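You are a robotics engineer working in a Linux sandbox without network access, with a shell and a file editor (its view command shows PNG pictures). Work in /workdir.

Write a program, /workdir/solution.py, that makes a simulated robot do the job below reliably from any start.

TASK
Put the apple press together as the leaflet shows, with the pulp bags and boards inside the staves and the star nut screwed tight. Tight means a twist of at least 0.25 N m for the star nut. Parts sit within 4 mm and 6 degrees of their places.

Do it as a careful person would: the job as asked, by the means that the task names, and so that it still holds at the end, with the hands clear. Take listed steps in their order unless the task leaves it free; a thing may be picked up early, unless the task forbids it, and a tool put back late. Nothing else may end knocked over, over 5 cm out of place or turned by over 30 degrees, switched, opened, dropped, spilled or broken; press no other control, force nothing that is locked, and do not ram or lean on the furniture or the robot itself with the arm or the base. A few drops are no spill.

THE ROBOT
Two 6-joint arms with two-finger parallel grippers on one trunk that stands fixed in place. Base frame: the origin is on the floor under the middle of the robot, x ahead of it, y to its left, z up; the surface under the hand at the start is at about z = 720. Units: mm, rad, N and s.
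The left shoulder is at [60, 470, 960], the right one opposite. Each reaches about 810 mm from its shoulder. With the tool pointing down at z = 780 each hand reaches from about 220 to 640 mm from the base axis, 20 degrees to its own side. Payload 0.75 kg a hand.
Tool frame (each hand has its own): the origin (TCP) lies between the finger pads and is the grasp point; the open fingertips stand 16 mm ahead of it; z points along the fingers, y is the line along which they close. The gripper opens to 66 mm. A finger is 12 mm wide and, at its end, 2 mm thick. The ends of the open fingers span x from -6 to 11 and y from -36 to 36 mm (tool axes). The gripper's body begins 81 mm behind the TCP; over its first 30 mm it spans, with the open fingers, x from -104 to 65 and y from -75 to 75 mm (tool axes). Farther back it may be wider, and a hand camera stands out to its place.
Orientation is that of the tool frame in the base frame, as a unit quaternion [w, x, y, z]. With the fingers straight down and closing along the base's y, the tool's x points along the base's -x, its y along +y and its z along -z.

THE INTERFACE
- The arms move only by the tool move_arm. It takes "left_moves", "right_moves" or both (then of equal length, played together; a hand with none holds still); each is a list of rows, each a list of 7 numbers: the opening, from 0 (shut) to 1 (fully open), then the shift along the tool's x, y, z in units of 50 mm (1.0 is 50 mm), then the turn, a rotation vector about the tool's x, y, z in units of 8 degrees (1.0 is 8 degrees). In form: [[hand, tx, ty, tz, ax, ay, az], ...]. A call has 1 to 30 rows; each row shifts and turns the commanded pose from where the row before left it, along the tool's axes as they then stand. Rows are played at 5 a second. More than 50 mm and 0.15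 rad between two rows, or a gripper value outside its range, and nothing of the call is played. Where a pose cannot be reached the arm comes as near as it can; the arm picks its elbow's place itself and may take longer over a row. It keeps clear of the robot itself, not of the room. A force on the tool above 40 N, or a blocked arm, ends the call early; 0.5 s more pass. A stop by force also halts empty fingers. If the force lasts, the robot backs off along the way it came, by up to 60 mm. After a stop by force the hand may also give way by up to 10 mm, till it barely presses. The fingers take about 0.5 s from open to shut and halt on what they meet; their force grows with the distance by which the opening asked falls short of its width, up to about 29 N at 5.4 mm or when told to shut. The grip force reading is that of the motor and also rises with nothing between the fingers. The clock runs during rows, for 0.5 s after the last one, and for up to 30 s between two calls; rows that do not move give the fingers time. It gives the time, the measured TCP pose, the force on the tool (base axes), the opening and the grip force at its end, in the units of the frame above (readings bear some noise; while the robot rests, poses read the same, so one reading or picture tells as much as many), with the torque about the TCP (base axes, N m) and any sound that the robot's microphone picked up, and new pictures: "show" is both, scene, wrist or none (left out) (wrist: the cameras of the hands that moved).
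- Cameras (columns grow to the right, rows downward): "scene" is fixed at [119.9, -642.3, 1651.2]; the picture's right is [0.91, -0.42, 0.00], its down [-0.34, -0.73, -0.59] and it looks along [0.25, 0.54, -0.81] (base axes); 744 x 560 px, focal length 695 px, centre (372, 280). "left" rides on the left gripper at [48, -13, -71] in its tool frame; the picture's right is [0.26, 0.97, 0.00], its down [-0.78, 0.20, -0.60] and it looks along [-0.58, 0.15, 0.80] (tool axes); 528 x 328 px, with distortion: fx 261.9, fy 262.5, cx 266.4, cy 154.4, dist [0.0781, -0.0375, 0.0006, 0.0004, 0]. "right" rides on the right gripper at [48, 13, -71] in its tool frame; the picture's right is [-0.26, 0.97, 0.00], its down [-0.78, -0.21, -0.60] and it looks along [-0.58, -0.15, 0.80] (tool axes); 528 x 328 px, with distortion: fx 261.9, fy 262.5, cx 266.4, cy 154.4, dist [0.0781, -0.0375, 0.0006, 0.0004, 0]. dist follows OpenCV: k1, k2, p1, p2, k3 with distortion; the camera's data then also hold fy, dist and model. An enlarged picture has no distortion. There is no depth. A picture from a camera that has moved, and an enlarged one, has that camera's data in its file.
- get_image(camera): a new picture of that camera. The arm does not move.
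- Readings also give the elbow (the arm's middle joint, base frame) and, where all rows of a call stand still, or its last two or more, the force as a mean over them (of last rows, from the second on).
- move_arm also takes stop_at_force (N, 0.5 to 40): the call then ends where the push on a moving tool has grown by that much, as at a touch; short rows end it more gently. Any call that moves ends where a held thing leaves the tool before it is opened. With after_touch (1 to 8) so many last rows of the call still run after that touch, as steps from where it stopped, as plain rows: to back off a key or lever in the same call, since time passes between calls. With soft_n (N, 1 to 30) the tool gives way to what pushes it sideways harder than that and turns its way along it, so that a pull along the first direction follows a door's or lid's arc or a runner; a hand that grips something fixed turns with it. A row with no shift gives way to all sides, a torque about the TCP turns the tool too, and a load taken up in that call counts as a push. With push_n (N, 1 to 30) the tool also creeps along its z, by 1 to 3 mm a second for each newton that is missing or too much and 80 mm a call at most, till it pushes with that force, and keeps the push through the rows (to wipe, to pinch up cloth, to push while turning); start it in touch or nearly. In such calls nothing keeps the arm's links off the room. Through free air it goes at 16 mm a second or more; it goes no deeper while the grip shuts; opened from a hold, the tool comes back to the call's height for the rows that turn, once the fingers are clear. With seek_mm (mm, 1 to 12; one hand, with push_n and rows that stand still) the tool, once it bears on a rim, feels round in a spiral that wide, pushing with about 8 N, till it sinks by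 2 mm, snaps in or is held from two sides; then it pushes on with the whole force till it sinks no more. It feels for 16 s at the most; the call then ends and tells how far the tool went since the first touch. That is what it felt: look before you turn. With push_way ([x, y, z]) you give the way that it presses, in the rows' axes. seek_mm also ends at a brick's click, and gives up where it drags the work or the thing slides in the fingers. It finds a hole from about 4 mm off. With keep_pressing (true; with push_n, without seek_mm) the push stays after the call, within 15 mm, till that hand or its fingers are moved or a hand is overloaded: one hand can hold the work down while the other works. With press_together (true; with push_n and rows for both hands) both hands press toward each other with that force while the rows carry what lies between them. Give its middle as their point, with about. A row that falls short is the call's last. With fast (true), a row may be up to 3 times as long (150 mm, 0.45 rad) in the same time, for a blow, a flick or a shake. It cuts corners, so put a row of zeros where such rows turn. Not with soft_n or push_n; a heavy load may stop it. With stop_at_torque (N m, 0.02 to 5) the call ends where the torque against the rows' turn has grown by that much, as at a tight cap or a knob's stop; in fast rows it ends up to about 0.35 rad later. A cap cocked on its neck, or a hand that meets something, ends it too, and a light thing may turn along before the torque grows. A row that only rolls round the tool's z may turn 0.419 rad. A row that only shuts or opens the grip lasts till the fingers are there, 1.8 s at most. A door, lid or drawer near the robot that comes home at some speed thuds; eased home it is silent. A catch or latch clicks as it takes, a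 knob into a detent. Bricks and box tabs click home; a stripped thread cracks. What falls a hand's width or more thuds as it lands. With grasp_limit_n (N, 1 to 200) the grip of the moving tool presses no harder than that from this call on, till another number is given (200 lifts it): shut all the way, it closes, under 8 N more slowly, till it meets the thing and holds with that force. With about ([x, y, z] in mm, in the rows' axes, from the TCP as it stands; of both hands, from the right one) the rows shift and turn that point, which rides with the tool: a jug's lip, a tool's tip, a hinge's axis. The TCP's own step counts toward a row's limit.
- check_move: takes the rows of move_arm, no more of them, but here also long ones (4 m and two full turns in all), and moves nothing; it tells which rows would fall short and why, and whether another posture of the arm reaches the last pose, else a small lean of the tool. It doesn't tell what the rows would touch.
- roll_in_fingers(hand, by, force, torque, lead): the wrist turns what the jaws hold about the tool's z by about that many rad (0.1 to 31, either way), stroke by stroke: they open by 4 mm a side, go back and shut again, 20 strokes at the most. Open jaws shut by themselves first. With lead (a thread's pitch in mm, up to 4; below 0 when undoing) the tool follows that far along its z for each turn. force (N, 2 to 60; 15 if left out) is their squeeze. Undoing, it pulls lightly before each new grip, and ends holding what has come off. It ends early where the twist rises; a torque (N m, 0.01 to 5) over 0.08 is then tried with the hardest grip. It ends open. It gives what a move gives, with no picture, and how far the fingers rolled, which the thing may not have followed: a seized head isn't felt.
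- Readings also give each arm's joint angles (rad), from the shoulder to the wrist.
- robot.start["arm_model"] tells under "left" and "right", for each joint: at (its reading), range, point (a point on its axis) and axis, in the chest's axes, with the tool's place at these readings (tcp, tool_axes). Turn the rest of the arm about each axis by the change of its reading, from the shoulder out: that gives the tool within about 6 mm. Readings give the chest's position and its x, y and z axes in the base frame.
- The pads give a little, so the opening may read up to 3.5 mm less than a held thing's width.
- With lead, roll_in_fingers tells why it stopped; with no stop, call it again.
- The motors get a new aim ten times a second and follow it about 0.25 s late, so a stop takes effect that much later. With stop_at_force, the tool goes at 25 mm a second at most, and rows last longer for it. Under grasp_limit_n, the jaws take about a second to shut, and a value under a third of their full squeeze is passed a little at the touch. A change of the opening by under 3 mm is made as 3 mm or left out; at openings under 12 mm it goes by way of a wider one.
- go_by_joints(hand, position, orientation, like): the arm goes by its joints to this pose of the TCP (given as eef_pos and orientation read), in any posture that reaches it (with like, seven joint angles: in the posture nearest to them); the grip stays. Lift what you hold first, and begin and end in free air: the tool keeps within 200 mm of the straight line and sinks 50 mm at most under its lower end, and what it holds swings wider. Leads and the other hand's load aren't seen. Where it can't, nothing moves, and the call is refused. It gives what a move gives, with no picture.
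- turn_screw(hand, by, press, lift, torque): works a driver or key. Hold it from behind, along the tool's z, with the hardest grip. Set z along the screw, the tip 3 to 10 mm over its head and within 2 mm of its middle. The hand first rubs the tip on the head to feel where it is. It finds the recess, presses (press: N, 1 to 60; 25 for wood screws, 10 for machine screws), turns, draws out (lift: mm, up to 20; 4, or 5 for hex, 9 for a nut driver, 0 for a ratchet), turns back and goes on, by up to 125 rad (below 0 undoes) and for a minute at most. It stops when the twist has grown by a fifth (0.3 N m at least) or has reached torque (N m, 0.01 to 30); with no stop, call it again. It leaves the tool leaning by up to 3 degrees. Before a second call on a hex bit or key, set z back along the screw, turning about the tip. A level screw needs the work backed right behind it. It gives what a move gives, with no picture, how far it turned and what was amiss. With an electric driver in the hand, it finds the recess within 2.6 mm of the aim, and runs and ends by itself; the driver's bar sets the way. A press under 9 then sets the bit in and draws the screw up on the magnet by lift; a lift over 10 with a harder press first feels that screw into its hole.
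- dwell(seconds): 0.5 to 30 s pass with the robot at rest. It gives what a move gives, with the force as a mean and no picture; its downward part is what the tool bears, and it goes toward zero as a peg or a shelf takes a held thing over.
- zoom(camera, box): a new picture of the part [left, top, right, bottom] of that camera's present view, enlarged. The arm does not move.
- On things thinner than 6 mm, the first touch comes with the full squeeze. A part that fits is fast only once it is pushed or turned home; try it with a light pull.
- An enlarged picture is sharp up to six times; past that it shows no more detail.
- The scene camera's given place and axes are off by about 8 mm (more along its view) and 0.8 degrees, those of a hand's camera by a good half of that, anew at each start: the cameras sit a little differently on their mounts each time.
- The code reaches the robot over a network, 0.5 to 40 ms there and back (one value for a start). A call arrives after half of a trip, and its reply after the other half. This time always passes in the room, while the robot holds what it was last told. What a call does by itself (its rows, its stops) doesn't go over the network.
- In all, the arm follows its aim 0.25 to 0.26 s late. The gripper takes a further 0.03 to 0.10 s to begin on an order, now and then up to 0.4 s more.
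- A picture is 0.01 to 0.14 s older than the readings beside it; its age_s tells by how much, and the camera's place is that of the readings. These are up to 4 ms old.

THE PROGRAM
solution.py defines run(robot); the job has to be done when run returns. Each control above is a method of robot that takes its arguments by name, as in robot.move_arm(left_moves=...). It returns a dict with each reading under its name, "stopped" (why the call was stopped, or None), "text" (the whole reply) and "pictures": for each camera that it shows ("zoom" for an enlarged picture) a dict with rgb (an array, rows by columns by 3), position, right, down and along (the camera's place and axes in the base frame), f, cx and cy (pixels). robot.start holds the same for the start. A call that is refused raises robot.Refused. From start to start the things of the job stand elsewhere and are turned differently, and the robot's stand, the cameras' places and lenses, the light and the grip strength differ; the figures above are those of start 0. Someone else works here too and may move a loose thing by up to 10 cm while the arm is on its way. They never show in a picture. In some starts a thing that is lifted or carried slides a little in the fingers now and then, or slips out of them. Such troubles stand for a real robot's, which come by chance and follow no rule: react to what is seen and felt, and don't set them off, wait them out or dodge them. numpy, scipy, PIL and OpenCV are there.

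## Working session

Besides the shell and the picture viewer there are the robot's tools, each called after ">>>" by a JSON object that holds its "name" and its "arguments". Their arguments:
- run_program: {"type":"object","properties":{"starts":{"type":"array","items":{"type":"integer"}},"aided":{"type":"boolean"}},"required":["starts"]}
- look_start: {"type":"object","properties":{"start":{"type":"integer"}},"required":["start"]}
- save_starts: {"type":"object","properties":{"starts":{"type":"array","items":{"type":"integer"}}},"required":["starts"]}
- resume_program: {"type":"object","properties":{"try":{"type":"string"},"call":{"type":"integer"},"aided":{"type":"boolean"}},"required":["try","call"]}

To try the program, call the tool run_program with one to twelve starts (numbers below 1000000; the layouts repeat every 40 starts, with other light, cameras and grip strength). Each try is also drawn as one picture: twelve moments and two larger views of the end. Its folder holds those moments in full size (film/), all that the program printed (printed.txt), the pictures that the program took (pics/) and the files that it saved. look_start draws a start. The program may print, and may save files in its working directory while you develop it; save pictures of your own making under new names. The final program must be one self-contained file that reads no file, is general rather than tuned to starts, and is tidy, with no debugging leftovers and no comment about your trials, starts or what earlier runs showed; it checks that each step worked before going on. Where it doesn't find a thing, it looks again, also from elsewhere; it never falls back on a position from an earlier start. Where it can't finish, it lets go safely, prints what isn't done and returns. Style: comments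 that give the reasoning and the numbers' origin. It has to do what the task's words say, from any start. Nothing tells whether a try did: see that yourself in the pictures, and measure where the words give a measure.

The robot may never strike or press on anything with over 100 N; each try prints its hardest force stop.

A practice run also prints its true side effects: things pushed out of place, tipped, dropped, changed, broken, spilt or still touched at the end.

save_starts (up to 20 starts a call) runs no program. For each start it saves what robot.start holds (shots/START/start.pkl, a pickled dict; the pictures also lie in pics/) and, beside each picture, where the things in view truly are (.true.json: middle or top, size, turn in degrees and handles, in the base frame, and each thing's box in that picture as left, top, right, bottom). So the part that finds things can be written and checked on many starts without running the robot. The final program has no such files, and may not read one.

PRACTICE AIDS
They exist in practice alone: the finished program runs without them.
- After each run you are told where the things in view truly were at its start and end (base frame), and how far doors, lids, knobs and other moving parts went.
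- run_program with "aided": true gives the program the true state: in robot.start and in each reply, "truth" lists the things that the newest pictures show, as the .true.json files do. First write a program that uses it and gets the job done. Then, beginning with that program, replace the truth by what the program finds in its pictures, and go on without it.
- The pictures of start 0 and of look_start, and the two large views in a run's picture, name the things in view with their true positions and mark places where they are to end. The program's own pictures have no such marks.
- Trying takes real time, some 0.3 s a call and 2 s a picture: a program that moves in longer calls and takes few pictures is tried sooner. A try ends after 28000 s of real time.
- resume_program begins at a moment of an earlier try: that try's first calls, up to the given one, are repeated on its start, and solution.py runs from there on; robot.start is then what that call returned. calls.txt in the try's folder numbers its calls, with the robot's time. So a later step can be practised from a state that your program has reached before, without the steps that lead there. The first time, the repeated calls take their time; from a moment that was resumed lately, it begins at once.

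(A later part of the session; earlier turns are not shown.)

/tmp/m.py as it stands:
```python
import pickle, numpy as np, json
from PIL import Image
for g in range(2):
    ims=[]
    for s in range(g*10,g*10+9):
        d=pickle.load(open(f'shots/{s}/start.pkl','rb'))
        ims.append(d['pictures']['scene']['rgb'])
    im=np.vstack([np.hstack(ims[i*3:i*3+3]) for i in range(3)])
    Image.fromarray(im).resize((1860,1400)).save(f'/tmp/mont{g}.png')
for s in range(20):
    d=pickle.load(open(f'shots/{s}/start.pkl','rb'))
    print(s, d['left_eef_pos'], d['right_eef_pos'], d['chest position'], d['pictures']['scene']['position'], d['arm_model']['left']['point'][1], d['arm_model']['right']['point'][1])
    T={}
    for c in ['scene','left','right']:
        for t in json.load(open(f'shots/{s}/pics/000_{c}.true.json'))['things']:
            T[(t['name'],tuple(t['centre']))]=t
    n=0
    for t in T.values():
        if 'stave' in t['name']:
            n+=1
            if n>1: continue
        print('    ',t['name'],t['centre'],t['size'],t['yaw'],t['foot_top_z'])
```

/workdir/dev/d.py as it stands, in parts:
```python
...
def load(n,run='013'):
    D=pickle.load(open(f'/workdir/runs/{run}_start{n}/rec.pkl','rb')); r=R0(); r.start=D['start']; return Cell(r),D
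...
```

```bash
cd /workdir; cat dev/mock.py dev/m.py; grep -v '  fit' /tmp/mock0/log.txt | head -60; grep -n 'fit.* bag\|fit.* board' /tmp/mock0/log.txt | head -40
```

```text
# offline stand-in for the robot: kinematics with lag and offsets, flat-shaded pictures, things stick to shut fingers
import pickle,json,time
COL=dict(red=(165,25,35),oak=(175,120,55),cream=(215,205,160),walnut=(105,65,38),grey=(130,132,138),black=(42,42,48),white=(240,240,240),yellow=(170,160,40),wood=(195,150,95))
class Refused(Exception): pass
class Mock:
    Refused=Refused
    def __init__(s,n,layout=None,seed=0,err=1.0):
        s.start=pickle.load(open(f'/workdir/shots/{n}/start.pkl','rb')); s.rng=np.random.default_rng(seed); s.t=0; s.calls=0; s.A={}; s.hits=[]
        s.tr=json.load(open(f'/workdir/shots/{n}/pics/000_scene.true.json'))['things']; s.start['truth']=s.tr
        for k in('left','right'):
            q=read_joints(s.start,k); sg=1 if k=='right' else -1
            s.A[k]=dict(sg=sg,q=q,cmd=forward(sg,q),w=66.,off=s.rng.normal(size=6)*OFFSET_DOUBT*.7*err,held=None,
                mount=moved(inv(forward(sg,q))@camera_pose(s.start['pictures'][k]),s.rng.normal(size=6)*spread(3,.4)*err))
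        s.scene=moved(camera_pose(s.start['pictures']['scene']),s.rng.normal(size=6)*spread(6,.6)*err)
        s.things=[[k,T.copy()] for k,T in (layout or [])]
    def tool(s,k): a=s.A[k]; return forward(a['sg'],a['q']+a['off'])
    def reply(s,**kw):
        s.calls+=1; r=dict(stopped=None,text='',t=s.t,pictures={},truth=s.tr)
        for k,a in s.A.items():
            r[k+'_joint angles']=np.insert(np.round(a['q']/COUNT)*COUNT,2,0).round(3).tolist(); r[k+'_width']=a['w']; r[k+'_wrist_force']=[0,0,0]; r[k+'_wrist_torque']=[0,0,0]; r[k+'_finger_force']=0
        r.update(kw); return r
    def servo(s,k):
        a=s.A[k]; qc=inverse(a['sg'],a['cmd'])
        if apart(forward(a['sg'],qc),a['cmd'])[0]>1: print('MOCK unreachable',k)
        g=weight_torques(a['sg'],qc); f=(FRICTION+LOAD_FRICTION*abs(g))*1.1; mid=qc+DROOP*g*1.1; a['q']=np.clip(a['q'],mid-f,mid+f)
        if a['held']: a['held'][0][1]=s.tool(k)@a['held'][1]
    def go_by_joints(s,hand,position,orientation,like=None):
        w,x,y,z=orientation; s.A[hand]['cmd']=pose(position,Rotation.from_quat([x,y,z,w]).as_matrix()); s.servo(hand); s.t+=1.5; return s.reply()
    def jaws(s,k,w):
        a=s.A[k]; T=s.tool(k)
        if a['held'] and w>a['w']+0.5: a['held']=None
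        if w<a['w'] and not a['held']:
            for th in s.things:
                if th[0].name in('pan','rack','leaflet','mat','cloth'): continue
                ys=np.arange(-a['w']/2,a['w']/2,0.25); P=apply(inv(th[1])@T,np.c_[0*ys+3,ys,0*ys+11]); ins=np.zeros(len(ys),bool)
                for so in th[0].solids: ins|=((P@so.normals.T-(so.normals*so.quads[:,0]).sum(1))<0).all(1)
                if ins.any() and np.ptp(ys[ins])>w:
                    for b in s.A.values():
                        if b['held'] and b['held'][0] is th: b['held']=None
                    th[1]=T@shift(y=-(ys[ins].min()+ys[ins].max())/2)@inv(T)@th[1]; a['held']=(th,inv(T)@th[1]); a['w']=np.ptp(ys[ins])-1; break
        if not a['held']: a['w']=w
    def move_arm(s,left_moves=None,right_moves=None,**kw):
        for k,rows in(('left',left_moves),('right',right_moves)):
            if rows is None: continue
            assert 1<=len(rows)<=30; json.dumps(rows); a=s.A[k]
            for r in rows:
                r=np.array(r); assert 0<=r[0]<=1 and np.linalg.norm(r[1:4])<=1.0001 and np.linalg.norm(r[4:])*rad(8)<=0.15,r
                a['cmd']=a['cmd']@pose(r[1:4]*50,rot(r[4:]*rad(8))); s.servo(k); s.jaws(k,r[0]*66); s.t+=.2
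        s.t+=.5; return s.reply()
    def dwell(s,seconds): s.t+=seconds; return s.reply()
    def get_image(s,camera): return s.reply()
    def zoom(s,camera,box):
        json.dumps(box); p=s.start['pictures'][camera]; H,W=p['rgb'].shape[:2]; z=W/(box[2]-box[0]); f=p['f']*z; c=np.array([(p['cx']-box[0])*z,(p['cy']-box[1])*z])
        V=inv(s.scene if camera=='scene' else s.tool(camera)@s.A[camera]['mount']); S=2
        B=[(k.mesh,T,COL[k.colour]) for k,T in s.things]+[(so,T,(25,25,28)) for a in s.A.values() for so,T in arm_solids(link_frames(a['sg'],a['q']+a['off']),a['w']) if so is not CAMERA_HOUSING]
        zb=np.zeros((H*S,W*S),np.float32); im=np.zeros((H*S,W*S,3),np.uint8)+np.uint8([140,170,195]); L=unit([.3,.5,.8])
        for m,T,col in B:
            C=V@T; Q=apply(C,m.quads); N=m.normals@C[:3,:3].T; d=(N*Q[:,0]).sum(1); sh=.62+.38*(m.normals@T[:3,:3].T@L); U=(Q[...,:2]/np.maximum(Q[...,2:],1)*f+c)*S-.5
            lo=np.maximum(U.min(1),0).astype(int); hi=np.minimum(U.max(1)+1,[W*S,H*S]).astype(int)
            for i in np.flatnonzero((d<0)&(Q[...,2].min(1)>3)&(hi>lo).all(1)):
                (x0,y0),(x1,y1)=lo[i],hi[i]; k=np.zeros((y1-y0,x1-x0),np.uint8); cv2.fillConvexPoly(k,np.round((U[i]-lo[i])*16).astype(np.int32),1,8,4)
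                iz=(N[i,0]*(((np.arange(x0,x1)+.5)/S-c[0])/f)[None]+N[i,1]*(((np.arange(y0,y1)+.5)/S-c[1])/f)[:,None]+N[i,2])/d[i]
                k=(k>0)&(iz>zb[y0:y1,x0:x1]); zb[y0:y1,x0:x1][k]=iz[k]; im[y0:y1,x0:x1][k]=np.array(col)*sh[i]
        im=(cv2.resize(im,(W,H),interpolation=cv2.INTER_AREA)+s.rng.normal(size=(H,W,3))*1.5).clip(0,255).astype(np.uint8)
        return s.reply(pictures=dict(zoom=dict(rgb=im,f=f,cx=c[0],cy=c[1])))
# usage: python dev/m.py START  -> runs solution.py on the mock in /tmp/mock
import sys,os,shutil; n=int(sys.argv[1]); wd=f'/tmp/mock{n}'; shutil.rmtree(wd,ignore_errors=True); os.makedirs(wd); os.chdir(wd)
exec(compile(open('/workdir/solution.py').read(),'/workdir/solution.py','exec')); exec(open('/workdir/dev/mock.py').read())
COL.update(beech=(190,150,108),cream=(215,195,160))
K={k.name:k for k in list(globals().values()) if isinstance(k,Kind)}; lay=[]
for k,T in pickle.load(open(f'/workdir/dev/lay/{n}.pkl','rb')): lay.append((K[k],T))
P=[T for k,T in lay if k is PAN][0]; R=[T for k,T in lay if k is TRAY][0]
lay+=[(Kind('pan','red',[],[box(-4,4,-112,-92,22,32)]),P),(Kind('mat','beech',[],[box(-60,250,-135,135,-9,0)]),R)]
run(Mock(n,lay))
  38    68 candidates leaflet 0.87 (740,-74) l0 | 0.41 (880,-76) l0 | 0.18 (874,-210) l0 | 0.05 (835,85) l0
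  74   112 cover 18
  74   112 candidates rack 0.63 (360,277) l0 | 0.63 (364,189) l0 | 0.33 (357,366) l0 | 0.31 (368,101) l0
  74   112 candidates work board 0.60 (427,-308) l0 | 0.21 (524,-308) l0 | 0.19 (642,-307) l0 | 0.09 (398,-247) l0 | 0.09 (381,-309) l0
  74   112 candidates hoop 0.70 (512,315) l0 | 0.64 (513,314) l1
  74   112 candidates bag 0.79 (328,-241) l0 | 0.73 (305,-377) l0 | 0.29 (322,-222) l0 | 0.17 (340,-401) l91 | 0.16 (316,-264) l0
  74   112 candidates block 0.75 (415,-191) l0 | 0.25 (415,-193) l108 | 0.23 (322,325) l91 | 0.18 (412,-202) l87 | 0.04 (391,329) l85
  74   112 candidates nut 0.79 (444,-432) l0 | 0.33 (448,-434) l39 | 0.30 (440,-429) l40 | 0.15 (439,-426) l86 | 0.14 (454,-420) l88
  74   112 candidates washer 0.54 (295,-147) l1 | 0.03 (673,115) l1
  74   112 candidates board 0.90 (522,-239) l1 | 0.75 (602,-385) l1 | 0.13 (319,216) l2 | 0.13 (581,-402) l1 | 0.10 (320,164) l1
 101   137 confirm ['hoop', 'bag', 'bag', 'block', 'nut', 'washer', 'board', 'board'] false: []
 101   137 pan [451.7  -36.97 821.99] z 719.99 lean 0.02 yaw -89.75
 101   137 leaflet [739.91 -74.25 848.4 ] z 719.91 lean 0.01 yaw -0.04
 101   137 rack's board [362.02 233.55 734.46] z 729.46 lean 0.03 yaw 2.21
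 101   137 work board [ 427.4  -308.45  724.58] z 720.08 lean 0.03 yaw 0.08
 101   137 hoop [511.61 313.07 751.42] z 728.92 lean 0.12 yaw 114.94
 101   137 bag [ 326.82 -244.81  782.25] z 739.76 lean 0.24 yaw -89.66
 101   137 bag [ 303.96 -375.98  778.58] z 736.24 lean 0.50 yaw -23.53
 101   137 block [ 414.48 -191.58  743.26] z 729.01 lean 0.05 yaw 0.20
 101   137 nut [ 444.44 -432.3   743.02] z 729.02 lean 0.03 yaw -5.91
 101   137 washer [ 295.39 -147.68  726.04] z 720.04 lean 0.05 yaw 0.03
 101   137 board [ 521.35 -239.11  737.18] z 729.20 lean 0.07 yaw -89.67
 101   137 board [ 602.01 -385.38  739.24] z 731.23 lean 0.07 yaw 11.72
 101   137 left off [-0.08 -0.3   0.58  0.22 -0.82  0.59] base [-2.18  0.76 -0.06] cast [-0.06  0.06]
 101   137 right off [-1.64  0.05 -0.94 -1.52 -0.86 -0.33] base [0.83 0.77 1.9 ] cast [-0.06  0.06]
 101   137 CHECKPOINT surveyed
 101   137 order bag6 bag0
 101   137 plan bag6 right [ 326.82 -244.81  782.25] -> bag6 [451.72 -36.97 749.99] cost 1.19 tilt 16 w 37.65 way [-25.01  -0.11  44.99]
 109   147 bring (tool axes) [0.19 0.35 0.84] -> [0.19 0.35 0.84] 0
 110   148 bring (tool axes) [-0.31  0.09 -0.12] -> [-0.31  0.09 -0.12] 0
 111   149 let go of nothing, width 0.00
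 113   151 LOST bag [ 326.2  -244.66  783.94] 
 117   155 confirm ['bag'] false: []
 117   155 FOUND bag [ 325.58 -240.08  771.96] lean 0.18
 117   155 plan bag6 right [ 325.58 -240.08  771.96] -> bag6 [452.67 -37.56 749.92] cost 1.19 tilt 16 w 37.65 way [-25.01  -0.08  44.99]
 122   160 bring (tool axes) [-0.15 -0.19  0.49] -> [-0.15 -0.19  0.49] 0
 123   161 bring (tool axes) [ 0.1  -0.38 -0.14] -> [ 0.1  -0.38 -0.14] 0
 125   164 take True width 34.75 of 37.65
 136   179 arrive False off [ 0.25 25.32 45.34] [ 0.3   0.14 -0.06] grasp off 4.3 mm 0.5 deg
 136   179 deliver False off [ 0.25 25.32 45.34] [ 0.3   0.14 -0.06]
 136   179 plan bag6 right held -> bag6 [452.12 -37.29 749.65] cost 0.04 tilt 16 w 35.75 way [-25.02  -0.06  44.99]
 144   182 bring (tool axes) [ 0.34 -0.31 -0.51] -> [ 0.34 -0.31 -0.51] 0
 144   182 Traceback (most recent call last):
  File "/workdir/solution.py", line 2676, in finish
    try: step()
         ~~~~^^
  File "/workdir/solution.py", line 2497, in work
    self.fill(seat)
    ~~~~~~~~~^^^^^^
  File "/workdir/solution.py", line 2627, in _logfill
    _fill(s,seat); th=[t for t in s.things if t.seat is seat][0]
    ~~~~~^^^^^^^^
  File "/workdir/solution.py", line 2411, in fill
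    moved = self.attempt(self.move_once, seat, things, detour, leeway)
  File "/workdir/solution.py", line 2369, in attempt
    return step(*arguments)
  File "/workdir/solution.py", line 2391, in move_once
    if not self.deliver(transfer, leeway if transfer.target.seat else (10, 2.5)):
           ~~~~~~~~~~~~^^^^^^^^^^^^^^^^^^^^^^^^^^^^^^^^^^^^^^^^^^^^^^^^^^^^^^^^^
  File "/workdir/solution.py", line 2590, in g
59:  80   118   fit 49 bag r like 0.84 score 0.82 col 1.00 n 145 surp 2.1 moved [ 1.43 -5.31  4.44] [ 0.33  0.22 -0.11]
61:  83   120   fit 51 bag r like 0.79 score 0.77 col 1.00 n 115 surp 0.8 moved [0.58 0.33 2.55] [0.48 0.59 0.27]
65:  86   123   fit 55 bag r like 0.83 score 0.83 col 1.00 n 116 surp 1.1 moved [-2.05  0.56  3.02] [-0.17  0.14  0.64]
66:  86   123   fit 56 bag rr like 0.83 score 0.80 col 1.00 n 231 surp 2.7 moved [-1.    0.56  2.75] [0.18 0.42 0.5 ]
67:  86   123   fit 57 bag rr like 0.73 score 0.75 col 1.00 n 230 surp 4.7 moved [-0.31  0.04  0.36] [ 0.05 -0.2   0.33]
68:  88   124   fit 58 bag r like 0.70 score 0.79 col 0.99 n 124 surp 2.2 moved [-2.71  0.03  7.06] [ 0.06 -0.71  0.17]
69:  88   124   fit 59 bag rr like 0.78 score 0.80 col 1.00 n 269 surp 5.5 moved [-1.41 -3.69  6.06] [ 0.38 -0.3  -0.07]
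70:  88   124   fit 60 bag rr like 0.51 score 0.63 col 0.99 n 268 surp 4.5 moved [ 1.3  -0.73  0.2 ] [-0.16 -0.08 -0.28]
79:  95   129   fit 69 board r like 0.84 score 0.86 col 1.00 n 81 surp 0.2 moved [-0.03 -0.14 -0.2 ] [ 0.63  0.28 -0.24]
80:  97   132   fit 70 board r like 0.88 score 0.85 col 1.00 n 107 surp 0.7 moved [-1.53  0.48  1.85] [-0.05  0.17  0.09]
81:  97   132   fit 71 board rr like 0.91 score 0.85 col 1.00 n 191 surp 1.2 moved [-0.98  0.01  0.8 ] [-0.5   0.18 -0.1 ]
82:  97   132   fit 72 board rr like 0.87 score 0.85 col 1.00 n 193 surp 2.0 moved [-0.03  0.15  0.2 ] [-0.05  0.04 -0.06]
83:  99   135   fit 73 board r like 0.83 score 0.84 col 1.00 n 84 surp 0.5 moved [ 0.15 -0.21  1.75] [ 0.12  0.08 -0.24]
84: 101   137   fit 74 board r like 0.86 score 0.86 col 1.00 n 100 surp 0.7 moved [-0.18 -0.6   1.54] [ 1.14 -0.12 -0.42]
85: 101   137   fit 75 board rr like 0.89 score 0.85 col 1.00 n 185 surp 0.8 moved [-0.09 -0.71  1.5 ] [ 0.73  0.51 -0.33]
106: 108   146   fit 78 bag sr like 0.57 score 0.67 col 0.98 n 210 surp 4.9 moved [-0.81 -0.67  1.83] [-1.02  0.26  0.14]
107: 108   146   fit 79 bag sr like 0.55 score 0.68 col 0.91 n 205 surp 4.1 moved [-3.68 -1.59  5.26] [-0.11 -0.38  0.06]
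112: 115   153   fit 80 bag r like 0.81 score 0.85 col 1.00 n 73 surp 2.2 moved [ 0.67  0.25 -7.98] [-2.12  0.14 -0.14]
113: 117   155   fit 81 bag r like 0.71 score 0.81 col 0.99 n 158 surp 1.8 moved [-1.91  4.94 -4.78] [ 0.27 -0.57 -0.54]
114: 117   155   fit 82 bag rr like 0.76 score 0.82 col 1.00 n 231 surp 3.5 moved [-0.4   4.57 -6.76] [ 0.32 -0.3  -0.4 ]
115: 117   155   fit 83 bag rr like 0.70 score 0.81 col 1.00 n 231 surp 5.4 moved [-0.13  0.45  0.54] [-0.08  0.16 -0.11]
119: 121   159   fit 84 bag sr like 0.51 score 0.66 col 1.00 n 215 surp 3.2 moved [ 1.11 -0.81  0.41] [ 0.17 -0.41  0.76]
124: 132   175   fit 86 bag lr like 0.63 score 0.76 col 0.99 n 197 surp 5.1 moved [1.22 1.32 3.51] [ 0.02 -0.62 -0.25]
125: 132   175   fit 87 bag lr like 0.64 score 0.76 col 0.99 n 197 surp 4.9 moved [1.28 1.41 4.11] [-0.02 -0.64 -0.27]
126: 132   175   fit 88 bag lr like 0.64 score 0.76 col 0.99 n 197 surp 4.9 moved [1.32 1.43 4.31] [-0.03 -0.65 -0.29]
127: 135   177   fit 89 bag lr like 0.74 score 0.79 col 0.99 n 181 surp 3.4 moved [-0.76 -0.21  0.76] [-0.2   0.35 -0.06]
132: 141   180   fit 91 bag lr like 0.70 score 0.78 col 0.99 n 197 surp 3.2 moved [0.07 0.09 0.51] [-0.06 -0.04  0.01]
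133: 144   182   fit 92 bag lr like 0.74 score 0.79 col 0.99 n 182 surp 2.3 moved [-0.26 -0.28  0.25] [-0.14  0.17 -0.06]
164: 149   198   fit 93 bag lr like 0.74 score 0.77 col 1.00 n 203 surp 3.1 moved [-0.76  0.65  0.34] [ 0.28  0.31 -0.06]
165: 152   199   fit 94 bag lr like 0.73 score 0.78 col 1.00 n 201 surp 2.4 moved [ 0.19 -0.15  0.5 ] [-0.08 -0.13 -0.05]
```

```bash
cd /workdir; python - <<'E'
import pickle,numpy as np
for n in (0,1,4,6,7):
    for k,T in pickle.load(open(f'dev/lay/{n}.pkl','rb')):
        if k in('bag','board'): print(n,k,np.round(T[:3,3],1),round(float(np.degrees(np.arccos(min(1,T[2,2])))),1))
E
cat src/p30_shapes.py; cat src/p60_cell.py
```

```text
0 bag [ 297.6 -242.9  729. ] 0.0
0 bag [ 291.6 -405.7  729. ] 0.0
0 board [ 493.  -242.9  729. ] 0.0
0 board [ 607.7 -418.5  729. ] 0.0
1 bag [ 323.3 -215.   729. ] 0.0
1 bag [ 356.3 -338.8  729. ] 0.0
1 board [ 542.1 -193.5  729. ] 0.0
1 board [ 633.8 -246.6  720. ] 0.0
4 bag [ 300.6 -478.4  729. ] 0.0
4 bag [ 300.9 -344.1  720. ] 0.0
4 board [ 483.6 -334.1  729. ] 0.0
4 board [ 632.4 -420.3  720. ] 0.0
6 bag [ 448.4 -148.6  729. ] 0.0
6 bag [ 436.  -301.3  729. ] 0.0
6 board [ 706.1 -141.1  729. ] 0.0
6 board [ 739.6 -296.4  729. ] 0.0
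7 bag [ 351.6 -112.4  729. ] 0.0
7 bag [ 350.4 -387.9  707.2] 89.8
7 board [ 544.8 -143.8  729. ] 0.0
7 board [ 356.  -263.5  729. ] 0.0


# ------------------------------------------------------------------ shapes
# Sizes are those of the parts themselves, measured in calibrated close-up pictures.  A part's origin
# is the middle of its underside as it stands in the finished press (the pan's: on the table).

TABLE = 720.0           # table top, from the robot's description
BOARD_TOP = 729.0       # the parts are laid out on and beside two 9 mm work boards
FLOOR = 30.0            # the pan's floor, over the table
POCKET_RADIUS = 61.0    # twelve pockets, every 30 degrees from the rib
POCKET_TOP = 48.5
SPINDLE_TOP = 180.0
STAVE_LENGTH = 120.0
PITCH = 2.0             # of the spindle's thread


class Kind:
    """A sort of thing: its look (mesh, colour), the convex solids that it fills, and the ways it can lie.

    Each of `rests` is (turn about x, turn about z before that, turn after which it looks the same), in degrees.
    The mesh is true to about `vague` mm, which no number of edges in a picture can make up for.
    """

    def __init__(self, name, colour, rests, faces, solids=None, vague=0.3, **look):
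        self.name, self.colour, self.vague = name, colour, vague
        self.mesh = Mesh(*faces, **look)
        self.solids = [Solid(s) for s in (faces if solids is None else solids)]
        self.rests = [(self.resting(turn(X, rad(over)) @ turn(Z, rad(round_z))), rad(period))
                      for over, round_z, period in rests]

    def resting(self, T):
        """The pose T, shifted so that the thing stands on the origin."""
        x, y, _ = apply(T, self.mesh.middle)
        return shift(-x, -y, -apply(T, self.mesh.corners)[:, 2].min()) @ T


def half_round(r, flat, n):
    a = np.linspace(math.asin(flat / r), math.pi - math.asin(flat / r), n)
    return r * np.c_[np.cos(a), np.sin(a)]


def bored_disc(r, height):
    return lathe([(r, 0), (r, height), (8.7, height), (6.7, height - 2), (6.7, 0)], 32, closed=True)


def fence(inner, outer, z0, z1):
    return loft([ring(outer, z0), ring(outer, z1), ring(inner, z1), ring(inner, z0)], closed=True)


def pan_kind():
    """Its rib lies along x and its spout points along -y; what is drawn of it looks the same every 30 degrees."""
    pocket = fence(rectangle(10.5, 22.5), rectangle(17.5, 29.6), FLOOR, POCKET_TOP)
    faces = [lathe([(87, 24), (91.2, 45.8), (90.7, 45.8), (84.5, FLOOR)], 48),
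             lathe([(6, FLOOR), (6, SPINDLE_TOP - 1), (5, SPINDLE_TOP)], 16)]
    faces += [apply(turn(Z, rad(30 * k)) @ shift(POCKET_RADIUS), pocket) for k in range(12)]
    solids = [lathe([(94, 0), (94, POCKET_TOP)], 16), lathe([(6.2, FLOOR), (6.2, SPINDLE_TOP)], 12),
              box(-8, 8, -116, -90, 0, 40)]
    return Kind("pan", "red", [(0, 0, 30)], faces, solids, vague=0.15)


LUGS = [box(x - 3.5, x + 3.5, -12.5, 12.5, 20, 45) for x in (66, -66)]


def hoop_kind():
    """A skirt that goes round the staves, a rim that lies on them, and two lugs on its x axis."""
    band = lathe([(72.5, 0), (72.5, 20), (55, 20), (55, 17), (69, 17), (69, 0)], 48, closed=True)
    sectors = [apply(turn(Z, rad(30 * k)), prism([[73, -19.5], [73, 19.5], [54, 14.5], [54, -14.5]], 0, 20))
               for k in range(12)]
    return Kind("hoop", "red", [(0, 0, 180)], [band] + LUGS, sectors + LUGS, vague=0.4)


def nut_kind():
    a = np.arange(36) * rad(10)
    star = ((24.5 + 3.7 * np.cos(6 * a)) * np.array([np.cos(a), np.sin(a)])).T
    hub = lathe([(14, 0), (14, 14)], 16)
    return Kind("nut", "black", [(0, 0, 60), (180, 0, 60), (90, 0, 360), (53, 0, 360)],
                [prism(star, 14, 28), hub], [prism(star[::6], 14, 28), hub], vague=0.6, spacing=2.0, relief=0.15)


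PAN, HOOP, NUT = pan_kind(), hoop_kind(), nut_kind()
STAVE = Kind("stave", "oak", [(90, 90, 180), (90, 0, 180)], [box(-5, 5, -11, 11, 0, STAVE_LENGTH)],
             vague=0.2, spacing=2.5, rounding=1.5)
BAG = Kind("bag", "cream", [(0, 0, 360), (90, 0, 180), (90, 180, 180), (90, 162, 360)],
           [prism(half_round(50, 9, 21), 0, 85)], [prism(half_round(50, 9, 11), 0, 85)], vague=0.6, rounding=4.0)
BOARD = Kind("board", "oak", [(0, 0, 360)], [prism(half_round(52, 8, 21), 0, 16)],
             [prism(half_round(52, 8, 11), 0, 16)], rounding=1.2)
BLOCK = Kind("block", "walnut", [(0, 0, 1), (90, 0, 180)], [bored_disc(28, 28.5)], [prism(circle(28, 16), 0, 28.5)])
WASHER = Kind("washer", "grey", [(0, 0, 1)], [bored_disc(21, 12)], [prism(circle(21, 16), 0, 12)])

# The staves wait in two rows of six sockets.
SOCKETS = [shift(x, y) for x in (-31, 31) for y in range(-110, 111, 44)]
RACK = Kind("rack", "oak", [(0, 0, 180)], [apply(T, STAVE.mesh.quads) for T in SOCKETS], spacing=5.0, rounding=1.5)
TRAY = Kind("rack's board", "beech", [], [apply(T, fence(rectangle(13, 26), rectangle(19, 32), 0, 10)) for T in SOCKETS],
            [box(-60, 250, -135, 135, TABLE - BOARD_TOP, 0), box(-41, -21, -127, 127, 0, 11),
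             box(21, 41, -127, 127, 0, 11)], spacing=6.0)
MAT = Kind("work board", "beech", [(0, 0, 90)], [prism(rectangle(270, 270), 0, BOARD_TOP - TABLE)], spacing=6.0)
# An A3 card that leans back by 30 degrees on a foot.
LEAFLET = Kind("leaflet", "white", [(0, 0, 360)],
               [loft([ring(oblong(x - 2, x + 2, -211, 211), z) for x, z in ((0, 0), (147, 257))])],
               [loft([ring(oblong(-4, 195, -214, 214), 0), ring(oblong(143, 153, -214, 214), 260)])], spacing=10.0)


def finger(side):
    sections = [(-75, -21, 21, 6, 27), (-43, -27, 27, 5, 27), (16, -2, 8, 0, 1.5)]     # z, x from, to, y from, to
    return Solid(loft([ring(oblong(x0, x1, *sorted((side * y0, side * y1))), z) for z, x0, x1, y0, y1 in sections]))


FULL_OPENING = 66.0
FINGERS = [finger(1), finger(-1)]
# In the tool's axes: the fingers' rail, the gripper's body, and the housings on either side of it.
PALM = [Solid(b) for b in (box(-20, 20, -75, 75, -100, -73), box(-40, 30, -38, 38, -175, -90),
                           box(-118, -30, -24, 24, -140, -92))]
CAMERA_HOUSING = Solid(box(20, 63, -27, 27, -100, -72))
# In the axes of the links: turret, upper arm, the two halves of the forearm, wrist.
LIMBS = [Solid(b) for b in (box(-50, 50, -62, 62, -127, 35), box(-30, 75, -52, 52, 0, 325),
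                            box(-30, 30, -50, 50, -20, 200), box(-30, 30, -38, 38, 0, 115),
                            box(-25, 25, -36, 36, -20, 50))]


def hand_solids(T, opening):
    fingers = [(f, T @ shift(y=side * opening / 2)) for f, side in zip(FINGERS, (1, -1))]
    return fingers + [(s, T) for s in PALM + [CAMERA_HOUSING]]


def arm_solids(frames, opening):
    return hand_solids(frames[-1], opening) + list(zip(LIMBS[1:], frames[1:]))


# ------------------------------------------------------------ the work cell

class Stuck(Exception):
    """A step could not be done; the text says which."""


TABLE_TOP = Solid(box(-400, 1400, -1200, 1200, TABLE - 100, TABLE))
STAND = Solid(box(-400, 170, -620, 620, 0, 835))            # what the arms are bolted to
# Till the things are found, all the room that they and the leaflet could fill is kept out of.
UNEXPLORED = [Solid(box(200, 1400, -800, 800, TABLE, TABLE + SPINDLE_TOP + 15)),
              Solid(box(580, 1400, -500, 500, TABLE, TABLE + 330))]
# Loose things may be moved unseen, and there is clutter.  None of it is higher than this.
HEADROOM = TABLE + 110
HOME = np.array([0.0, -0.65, 2.1, 0.0, 1.45, 0.0])           # drawn in over the stand, out of the other arm's way


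def reachable(q, margin=0.0):
    return ((q > Q_LOW + margin) & (q < Q_HIGH - margin)).all(-1)


def effort(q0, q1):
    """About the seconds that a move between two postures takes."""
    return (np.abs(q1 - q0) * [2.5, 2.5, 2.0, 1.3, 1.3, 1.3]).max(-1)


class Cell:
    """The robot and what it believes to be around it: looking, and moving without touching anything."""

    def __init__(self, robot):
        self.robot, self.belief, self.arms = robot, Belief(), []
        self.arms += [Arm(robot, self.belief, name, self.arms) for name in ("left", "right")]
        self.scene = Camera(self.belief, "scene", robot.start["pictures"]["scene"])
        self.cameras = [self.scene] + [arm.camera for arm in self.arms]
        self.things, self.unexplored = [], UNEXPLORED
        self.random = np.random.default_rng(0)

    def other(self, arm):
        return self.arms[arm is self.arms[0]]

    def add(self, kind, T, doubt):
        self.things.append(Thing(self.belief, kind, T, doubt))
        return self.things[-1]

    def all_of(self, kind):
        return [t for t in self.things if t.kind is kind]

    # Moving.

    def obstacles(self, arm, but=()):
        """All that this arm and its load must not touch; with no arm, all that is not the robot's or in its hands."""
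        pairs = [(s, np.eye(4)) for s in [TABLE_TOP, STAND] + self.unexplored]
        pairs += [s for thing in self.things if thing not in but and thing.holder is None for s in thing.solids()]
        return Placed(pairs + (self.other(arm).with_load(self.other(arm).q) if arm else []))

    def route(self, arm, q0, q1, margin=18.0):
        """Postures that lead from q0 to q1 by straight, free legs: the quickest of some detours, or None."""
        obstacles = self.obstacles(arm)
        ends = [Placed(arm.with_load(q)) for q in (q0, q1)]
        gaps = [end.gap(obstacles, margin) for end in ends]

        def free(a, b):
            n = int(effort(a, b) / 0.07) + 1
            for k in sorted(range(1, n + 1), key=lambda k: -(k & -k)):       # coarse to fine
                q = a + (b - a) * k / n
                solids = Placed(arm.with_load(q))
                # Where an end lies low, or closer to something than the margin, the way may too, near that end.
                height = min(end.low[:, 2].min() - 8 + 0.7 * np.linalg.norm((solids.low - end.low)[0, :2])
                             for end in ends)
                need = min([margin] + [g - 1.5 + 25 * effort(q, end) for g, end in zip(gaps, (q0, q1))])
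                if solids.low[:, 2].min() < min(height, HEADROOM) or solids.gap(obstacles, margin) < need:
                    return False
            return True

        lift = np.array([0, -1, 0, 0, 0, 0])
        ways = [[]] + [[(q0 + q1) / 2 + h * lift] for h in (0.1, 0.2, 0.35, 0.5)]
        ways += [[q0 + h * lift, q1 + h * lift] for h in (0.1, 0.2, 0.35, 0.55)]
        ways += [[q0 + (q1 - q0) * s + self.random.normal(size=6) * [0.3, 0.25, 0.3, 0.4, 0.4, 0.4] + 0.2 * lift
                  for s in shares] for shares in [(0.5,), (0.1, 0.9)] * 40]
        ways = [[q0] + way + [q1] for way in ways if all(reachable(q) for q in way)]
        for way in sorted(ways, key=lambda w: sum(effort(a, b) + 0.5 for a, b in zip(w, w[1:]))):
            if all(free(a, b) for a, b in zip(way, way[1:])):
                return way
        return None

    def go(self, arm, q):
        """Go to a posture; the other arm draws back first if it is in the way."""
        way, other = self.route(arm, arm.q, q), self.other(arm)
        if way is None and other.load is None and effort(other.q, HOME) > 0.2:
            other.follow(other.through(self.route(other, other.q, HOME) or []))
            way = self.route(arm, arm.q, q)
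        way = way or self.route(arm, arm.q, q, 8.0)
        if way is None:
            raise Stuck(f"the {arm.name} arm finds no free way")
        arm.follow(arm.through(way))

    # Looking.

    def robot_solids(self):
        solids = self.arms[0].solids() + self.arms[1].solids() + [(STAND, np.eye(4))]
        return solids + [(LIMBS[0], a.frames_at(a.q)[0]) for a in self.arms]

    def bodies(self, but=()):
        return [(t.kind.mesh, t.T) for t in self.things if t not in but and t.kind is not MAT]

    def picture(self, camera, points=None, border=12.0):
        """A new picture, enlarged (six times at most) to these points and `border` mm round them."""
        low, high = np.zeros(2), camera.size.astype(float)
        if points is not None:
            seen = apply(inv(camera.T), points)
            seen = seen[seen[:, 2] > 20]
            if len(seen):
                uv = seen[:, :2] / seen[:, 2:] * camera.f + camera.centre
                pad = border * camera.f / np.median(seen[:, 2])
                low, high = np.clip(uv.min(0) - pad, 0, high), np.clip(uv.max(0) + pad, 0, high)
        size = camera.size * np.clip(((high - low) / camera.size).max(), 1 / 6, 1)
        corner = np.clip((low + high - size) / 2, 0, camera.size - size)
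        reply = self.robot.zoom(camera=camera.name, box=np.round(np.r_[corner, corner + size]).astype(int).tolist())
        return Picture(camera, reply["pictures"]["zoom"], self.robot_solids())

    def fit(self, thing, pictures):
        return Fit(thing, pictures, self.bodies(but=[thing]))

    def in_sight(self, T, camera, points, bodies):
        """The share of the points that this camera would see from pose T."""
        view = inv(T)
        seen = apply(view, points)
        uv = seen[:, :2] / np.maximum(seen[:, 2:], 1) * camera.f + camera.centre
        inside = (seen[:, 2] > 40) & ((uv > 12) & (uv < camera.size - 12)).all(1)
        return np.mean(inside & ~hidden(seen, [(body, view @ at) for body, at in bodies]))

    def viewpoint(self, arm, points, distance, elevation=(35, 88), cost=None, share=0.8, but=(), avoid=None,
                  screens=None):
        """A free posture whose camera sees the points from within these distances (mm) and elevations (deg)."""
        n, camera = 1500, arm.camera
        azimuth, up = self.random.uniform(-math.pi, math.pi, n), np.radians(self.random.uniform(*elevation, n))
        along = -np.c_[np.cos(up) * np.cos(azimuth), np.cos(up) * np.sin(azimuth), np.sin(up)]
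        right = np.cross(along, self.random.normal(size=(n, 3)))
        right /= np.linalg.norm(right, axis=1, keepdims=True)
        T = np.tile(np.eye(4), (n, 1, 1))
        T[:, :3, :3] = np.stack([right, np.cross(along, right), along], 2)
        T[:, :3, 3] = np.mean(points, 0) - along * self.random.uniform(*distance, (n, 1))
        # The fingers stand in the picture's lower part, so the points are put above its middle.
        T = T @ turn(X, rad(-6 if arm.width > 50 else -21))
        q = arm.joints_for(T @ inv(camera.mount))
        T, q = T[reachable(q, 0.1)], q[reachable(q, 0.1)]
        costs = effort(arm.q, q) + (cost(T, q) if cost else 0)
        obstacles = self.obstacles(arm)
        bodies = self.bodies(but) + (screens or self.other(arm).solids()) + [(STAND, np.eye(4))]
        for k in np.argsort(costs)[:150]:
            solids = Placed(arm.with_load(q[k]))
            if (solids.low[:, 2].min() > HEADROOM and solids.gap(obstacles, 25) >= 25
                    and (avoid is None or solids.gap(avoid, 45) >= 45)
                    and self.in_sight(T[k], camera, points, bodies + solids.pairs[:2]) >= share):
                return q[k]
        return None
```

```bash
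cd /workdir; cat dev/dv.py; sed -n 55,86p /tmp/mock0/log.txt; python - <<'E'
import glob,cv2,numpy as np
f=sorted(glob.glob('/tmp/mock0/dbg/*_0[456]*_bag_*.jpg'))[:8]
print(f)
im=[cv2.imread(x) for x in f]
while len(im)%3: im.append(im[0]*0)
cv2.imwrite('/tmp/v.png',np.vstack([np.hstack(im[i:i+3]) for i in range(0,len(im),3)]))
E
```

```text
# python dev/dv.py RUN glob [cols] [scale] -> /tmp/v.png montage of dbg pictures
import sys,glob,cv2,numpy as np,os
fs=[]
for g in sys.argv[2].split(','): fs+=sorted(glob.glob(f'/workdir/runs/{sys.argv[1]}/dbg/{g}*'))
cols=int(sys.argv[3]) if len(sys.argv)>3 else 3; sc=float(sys.argv[4]) if len(sys.argv)>4 else 1
w,h=int(528*sc),int(328*sc); M=np.zeros((h*((len(fs)+cols-1)//cols),w*cols,3),np.uint8)
for k,f in enumerate(fs):
    im=cv2.imread(f); s=min(w/im.shape[1],h/im.shape[0]); im=cv2.resize(im,None,fx=s,fy=s,interpolation=cv2.INTER_AREA if s<1 else cv2.INTER_CUBIC)[:h,:w]
    for c,t in(((0,0,0),3),((255,255,255),1)): cv2.putText(im,os.path.basename(f)[:-4],(4,16),0,.5,c,t)
    M[k//cols*h:k//cols*h+im.shape[0],k%cols*w:k%cols*w+im.shape[1]]=im
cv2.imwrite('/tmp/v.png',M); print(len(fs))
  78   116   fit 45 hoop l like 0.87 score 0.84 col 1.00 n 345 surp 0.3 moved [-0.07 -0.71  0.45] [ 0.35  0.06 -0.08]
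  78   116   fit 46 hoop l like 0.87 score 0.84 col 1.00 n 345 surp 0.3 moved [-0.07 -0.71  0.45] [ 0.35  0.06 -0.08]
  78   116   fit 47 hoop ll like 0.90 score 0.84 col 1.00 n 689 surp 0.8 moved [-0.01 -1.78  0.35] [ 0.1  -0.09 -0.05]
  78   116   fit 48 hoop ll like 0.90 score 0.84 col 1.00 n 689 surp 1.1 moved [-0.04 -0.11 -0.08] [0.12 0.02 0.  ]
  80   118   fit 49 bag r like 0.84 score 0.82 col 1.00 n 145 surp 2.1 moved [ 1.43 -5.31  4.44] [ 0.33  0.22 -0.11]
  81   118   fit 50 nut r like 0.81 score 0.86 col 1.00 n 106 surp 0.2 moved [-0.22 -0.32  0.29] [ 0.1   0.45 -0.52]
  83   120   fit 51 bag r like 0.79 score 0.77 col 1.00 n 115 surp 0.8 moved [0.58 0.33 2.55] [0.48 0.59 0.27]
  84   120   fit 52 nut r like 0.86 score 0.86 col 1.00 n 119 surp 0.3 moved [ 0.07 -0.19  0.87] [ 0.26  0.36 -0.46]
  84   120   fit 53 nut rr like 0.87 score 0.86 col 1.00 n 226 surp 0.4 moved [-0.16 -0.41  0.62] [ 0.22  0.42 -0.52]
  84   120   fit 54 nut rr like 0.87 score 0.86 col 1.00 n 226 surp 0.4 moved [ 0.03 -0.05  0.02] [ 0.01  0.02 -0.  ]
  86   123   fit 55 bag r like 0.83 score 0.83 col 1.00 n 116 surp 1.1 moved [-2.05  0.56  3.02] [-0.17  0.14  0.64]
  86   123   fit 56 bag rr like 0.83 score 0.80 col 1.00 n 231 surp 2.7 moved [-1.    0.56  2.75] [0.18 0.42 0.5 ]
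  86   123   fit 57 bag rr like 0.73 score 0.75 col 1.00 n 230 surp 4.7 moved [-0.31  0.04  0.36] [ 0.05 -0.2   0.33]
  88   124   fit 58 bag r like 0.70 score 0.79 col 0.99 n 124 surp 2.2 moved [-2.71  0.03  7.06] [ 0.06 -0.71  0.17]
  88   124   fit 59 bag rr like 0.78 score 0.80 col 1.00 n 269 surp 5.5 moved [-1.41 -3.69  6.06] [ 0.38 -0.3  -0.07]
  88   124   fit 60 bag rr like 0.51 score 0.63 col 0.99 n 268 surp 4.5 moved [ 1.3  -0.73  0.2 ] [-0.16 -0.08 -0.28]
  89   124   fit 61 block r like 0.85 score 0.83 col 1.00 n 145 surp 0.2 moved [-0.12 -0.26  0.33] [ 0.3  -0.    0.22]
  90   124   fit 62 washer r like 0.79 score 0.82 col 1.00 n 106 surp 0.3 moved [-0.19 -0.15 -0.73] [0.33 0.64 0.2 ]
  92   127   fit 63 block r like 0.78 score 0.82 col 1.00 n 141 surp 0.2 moved [-0.06 -0.43  0.32] [ 0.26 -0.37  0.31]
  92   127   fit 64 block rr like 0.84 score 0.82 col 1.00 n 288 surp 0.3 moved [-0.17 -0.57  0.38] [ 0.27 -0.2   0.28]
  92   127   fit 65 block rr like 0.84 score 0.82 col 1.00 n 287 surp 0.3 moved [ 0.03 -0.02  0.01] [-0.03  0.05  0.07]
  93   127   fit 66 washer r like 0.75 score 0.82 col 1.00 n 106 surp 0.2 moved [ 0.17 -0.29 -0.43] [0.34 0.02 0.08]
  93   127   fit 67 washer rr like 0.81 score 0.82 col 1.00 n 213 surp 0.3 moved [-0.05 -0.29 -0.73] [ 0.31  0.26 -0.25]
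  93   127   fit 68 washer rr like 0.81 score 0.82 col 1.00 n 212 surp 0.4 moved [-0.04  0.09  0.04] [-0.05  0.    0.37]
  95   129   fit 69 board r like 0.84 score 0.86 col 1.00 n 81 surp 0.2 moved [-0.03 -0.14 -0.2 ] [ 0.63  0.28 -0.24]
  97   132   fit 70 board r like 0.88 score 0.85 col 1.00 n 107 surp 0.7 moved [-1.53  0.48  1.85] [-0.05  0.17  0.09]
  97   132   fit 71 board rr like 0.91 score 0.85 col 1.00 n 191 surp 1.2 moved [-0.98  0.01  0.8 ] [-0.5   0.18 -0.1 ]
  97   132   fit 72 board rr like 0.87 score 0.85 col 1.00 n 193 surp 2.0 moved [-0.03  0.15  0.2 ] [-0.05  0.04 -0.06]
  99   135   fit 73 board r like 0.83 score 0.84 col 1.00 n 84 surp 0.5 moved [ 0.15 -0.21  1.75] [ 0.12  0.08 -0.24]
 101   137   fit 74 board r like 0.86 score 0.86 col 1.00 n 100 surp 0.7 moved [-0.18 -0.6   1.54] [ 1.14 -0.12 -0.42]
 101   137   fit 75 board rr like 0.89 score 0.85 col 1.00 n 185 surp 0.8 moved [-0.09 -0.71  1.5 ] [ 0.73  0.51 -0.33]
 101   137 confirm ['hoop', 'bag', 'bag', 'block', 'nut', 'washer', 'board', 'board'] false: []
['/tmp/mock0/dbg/0080_049_bag_r.jpg', '/tmp/mock0/dbg/0083_051_bag_r.jpg', '/tmp/mock0/dbg/0086_055_bag_r.jpg', '/tmp/mock0/dbg/0086_056_bag_r.jpg', '/tmp/mock0/dbg/0086_057_bag_r.jpg', '/tmp/mock0/dbg/0088_058_bag_r.jpg', '/tmp/mock0/dbg/0088_059_bag_r.jpg', '/tmp/mock0/dbg/0088_060_bag_r.jpg']
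```

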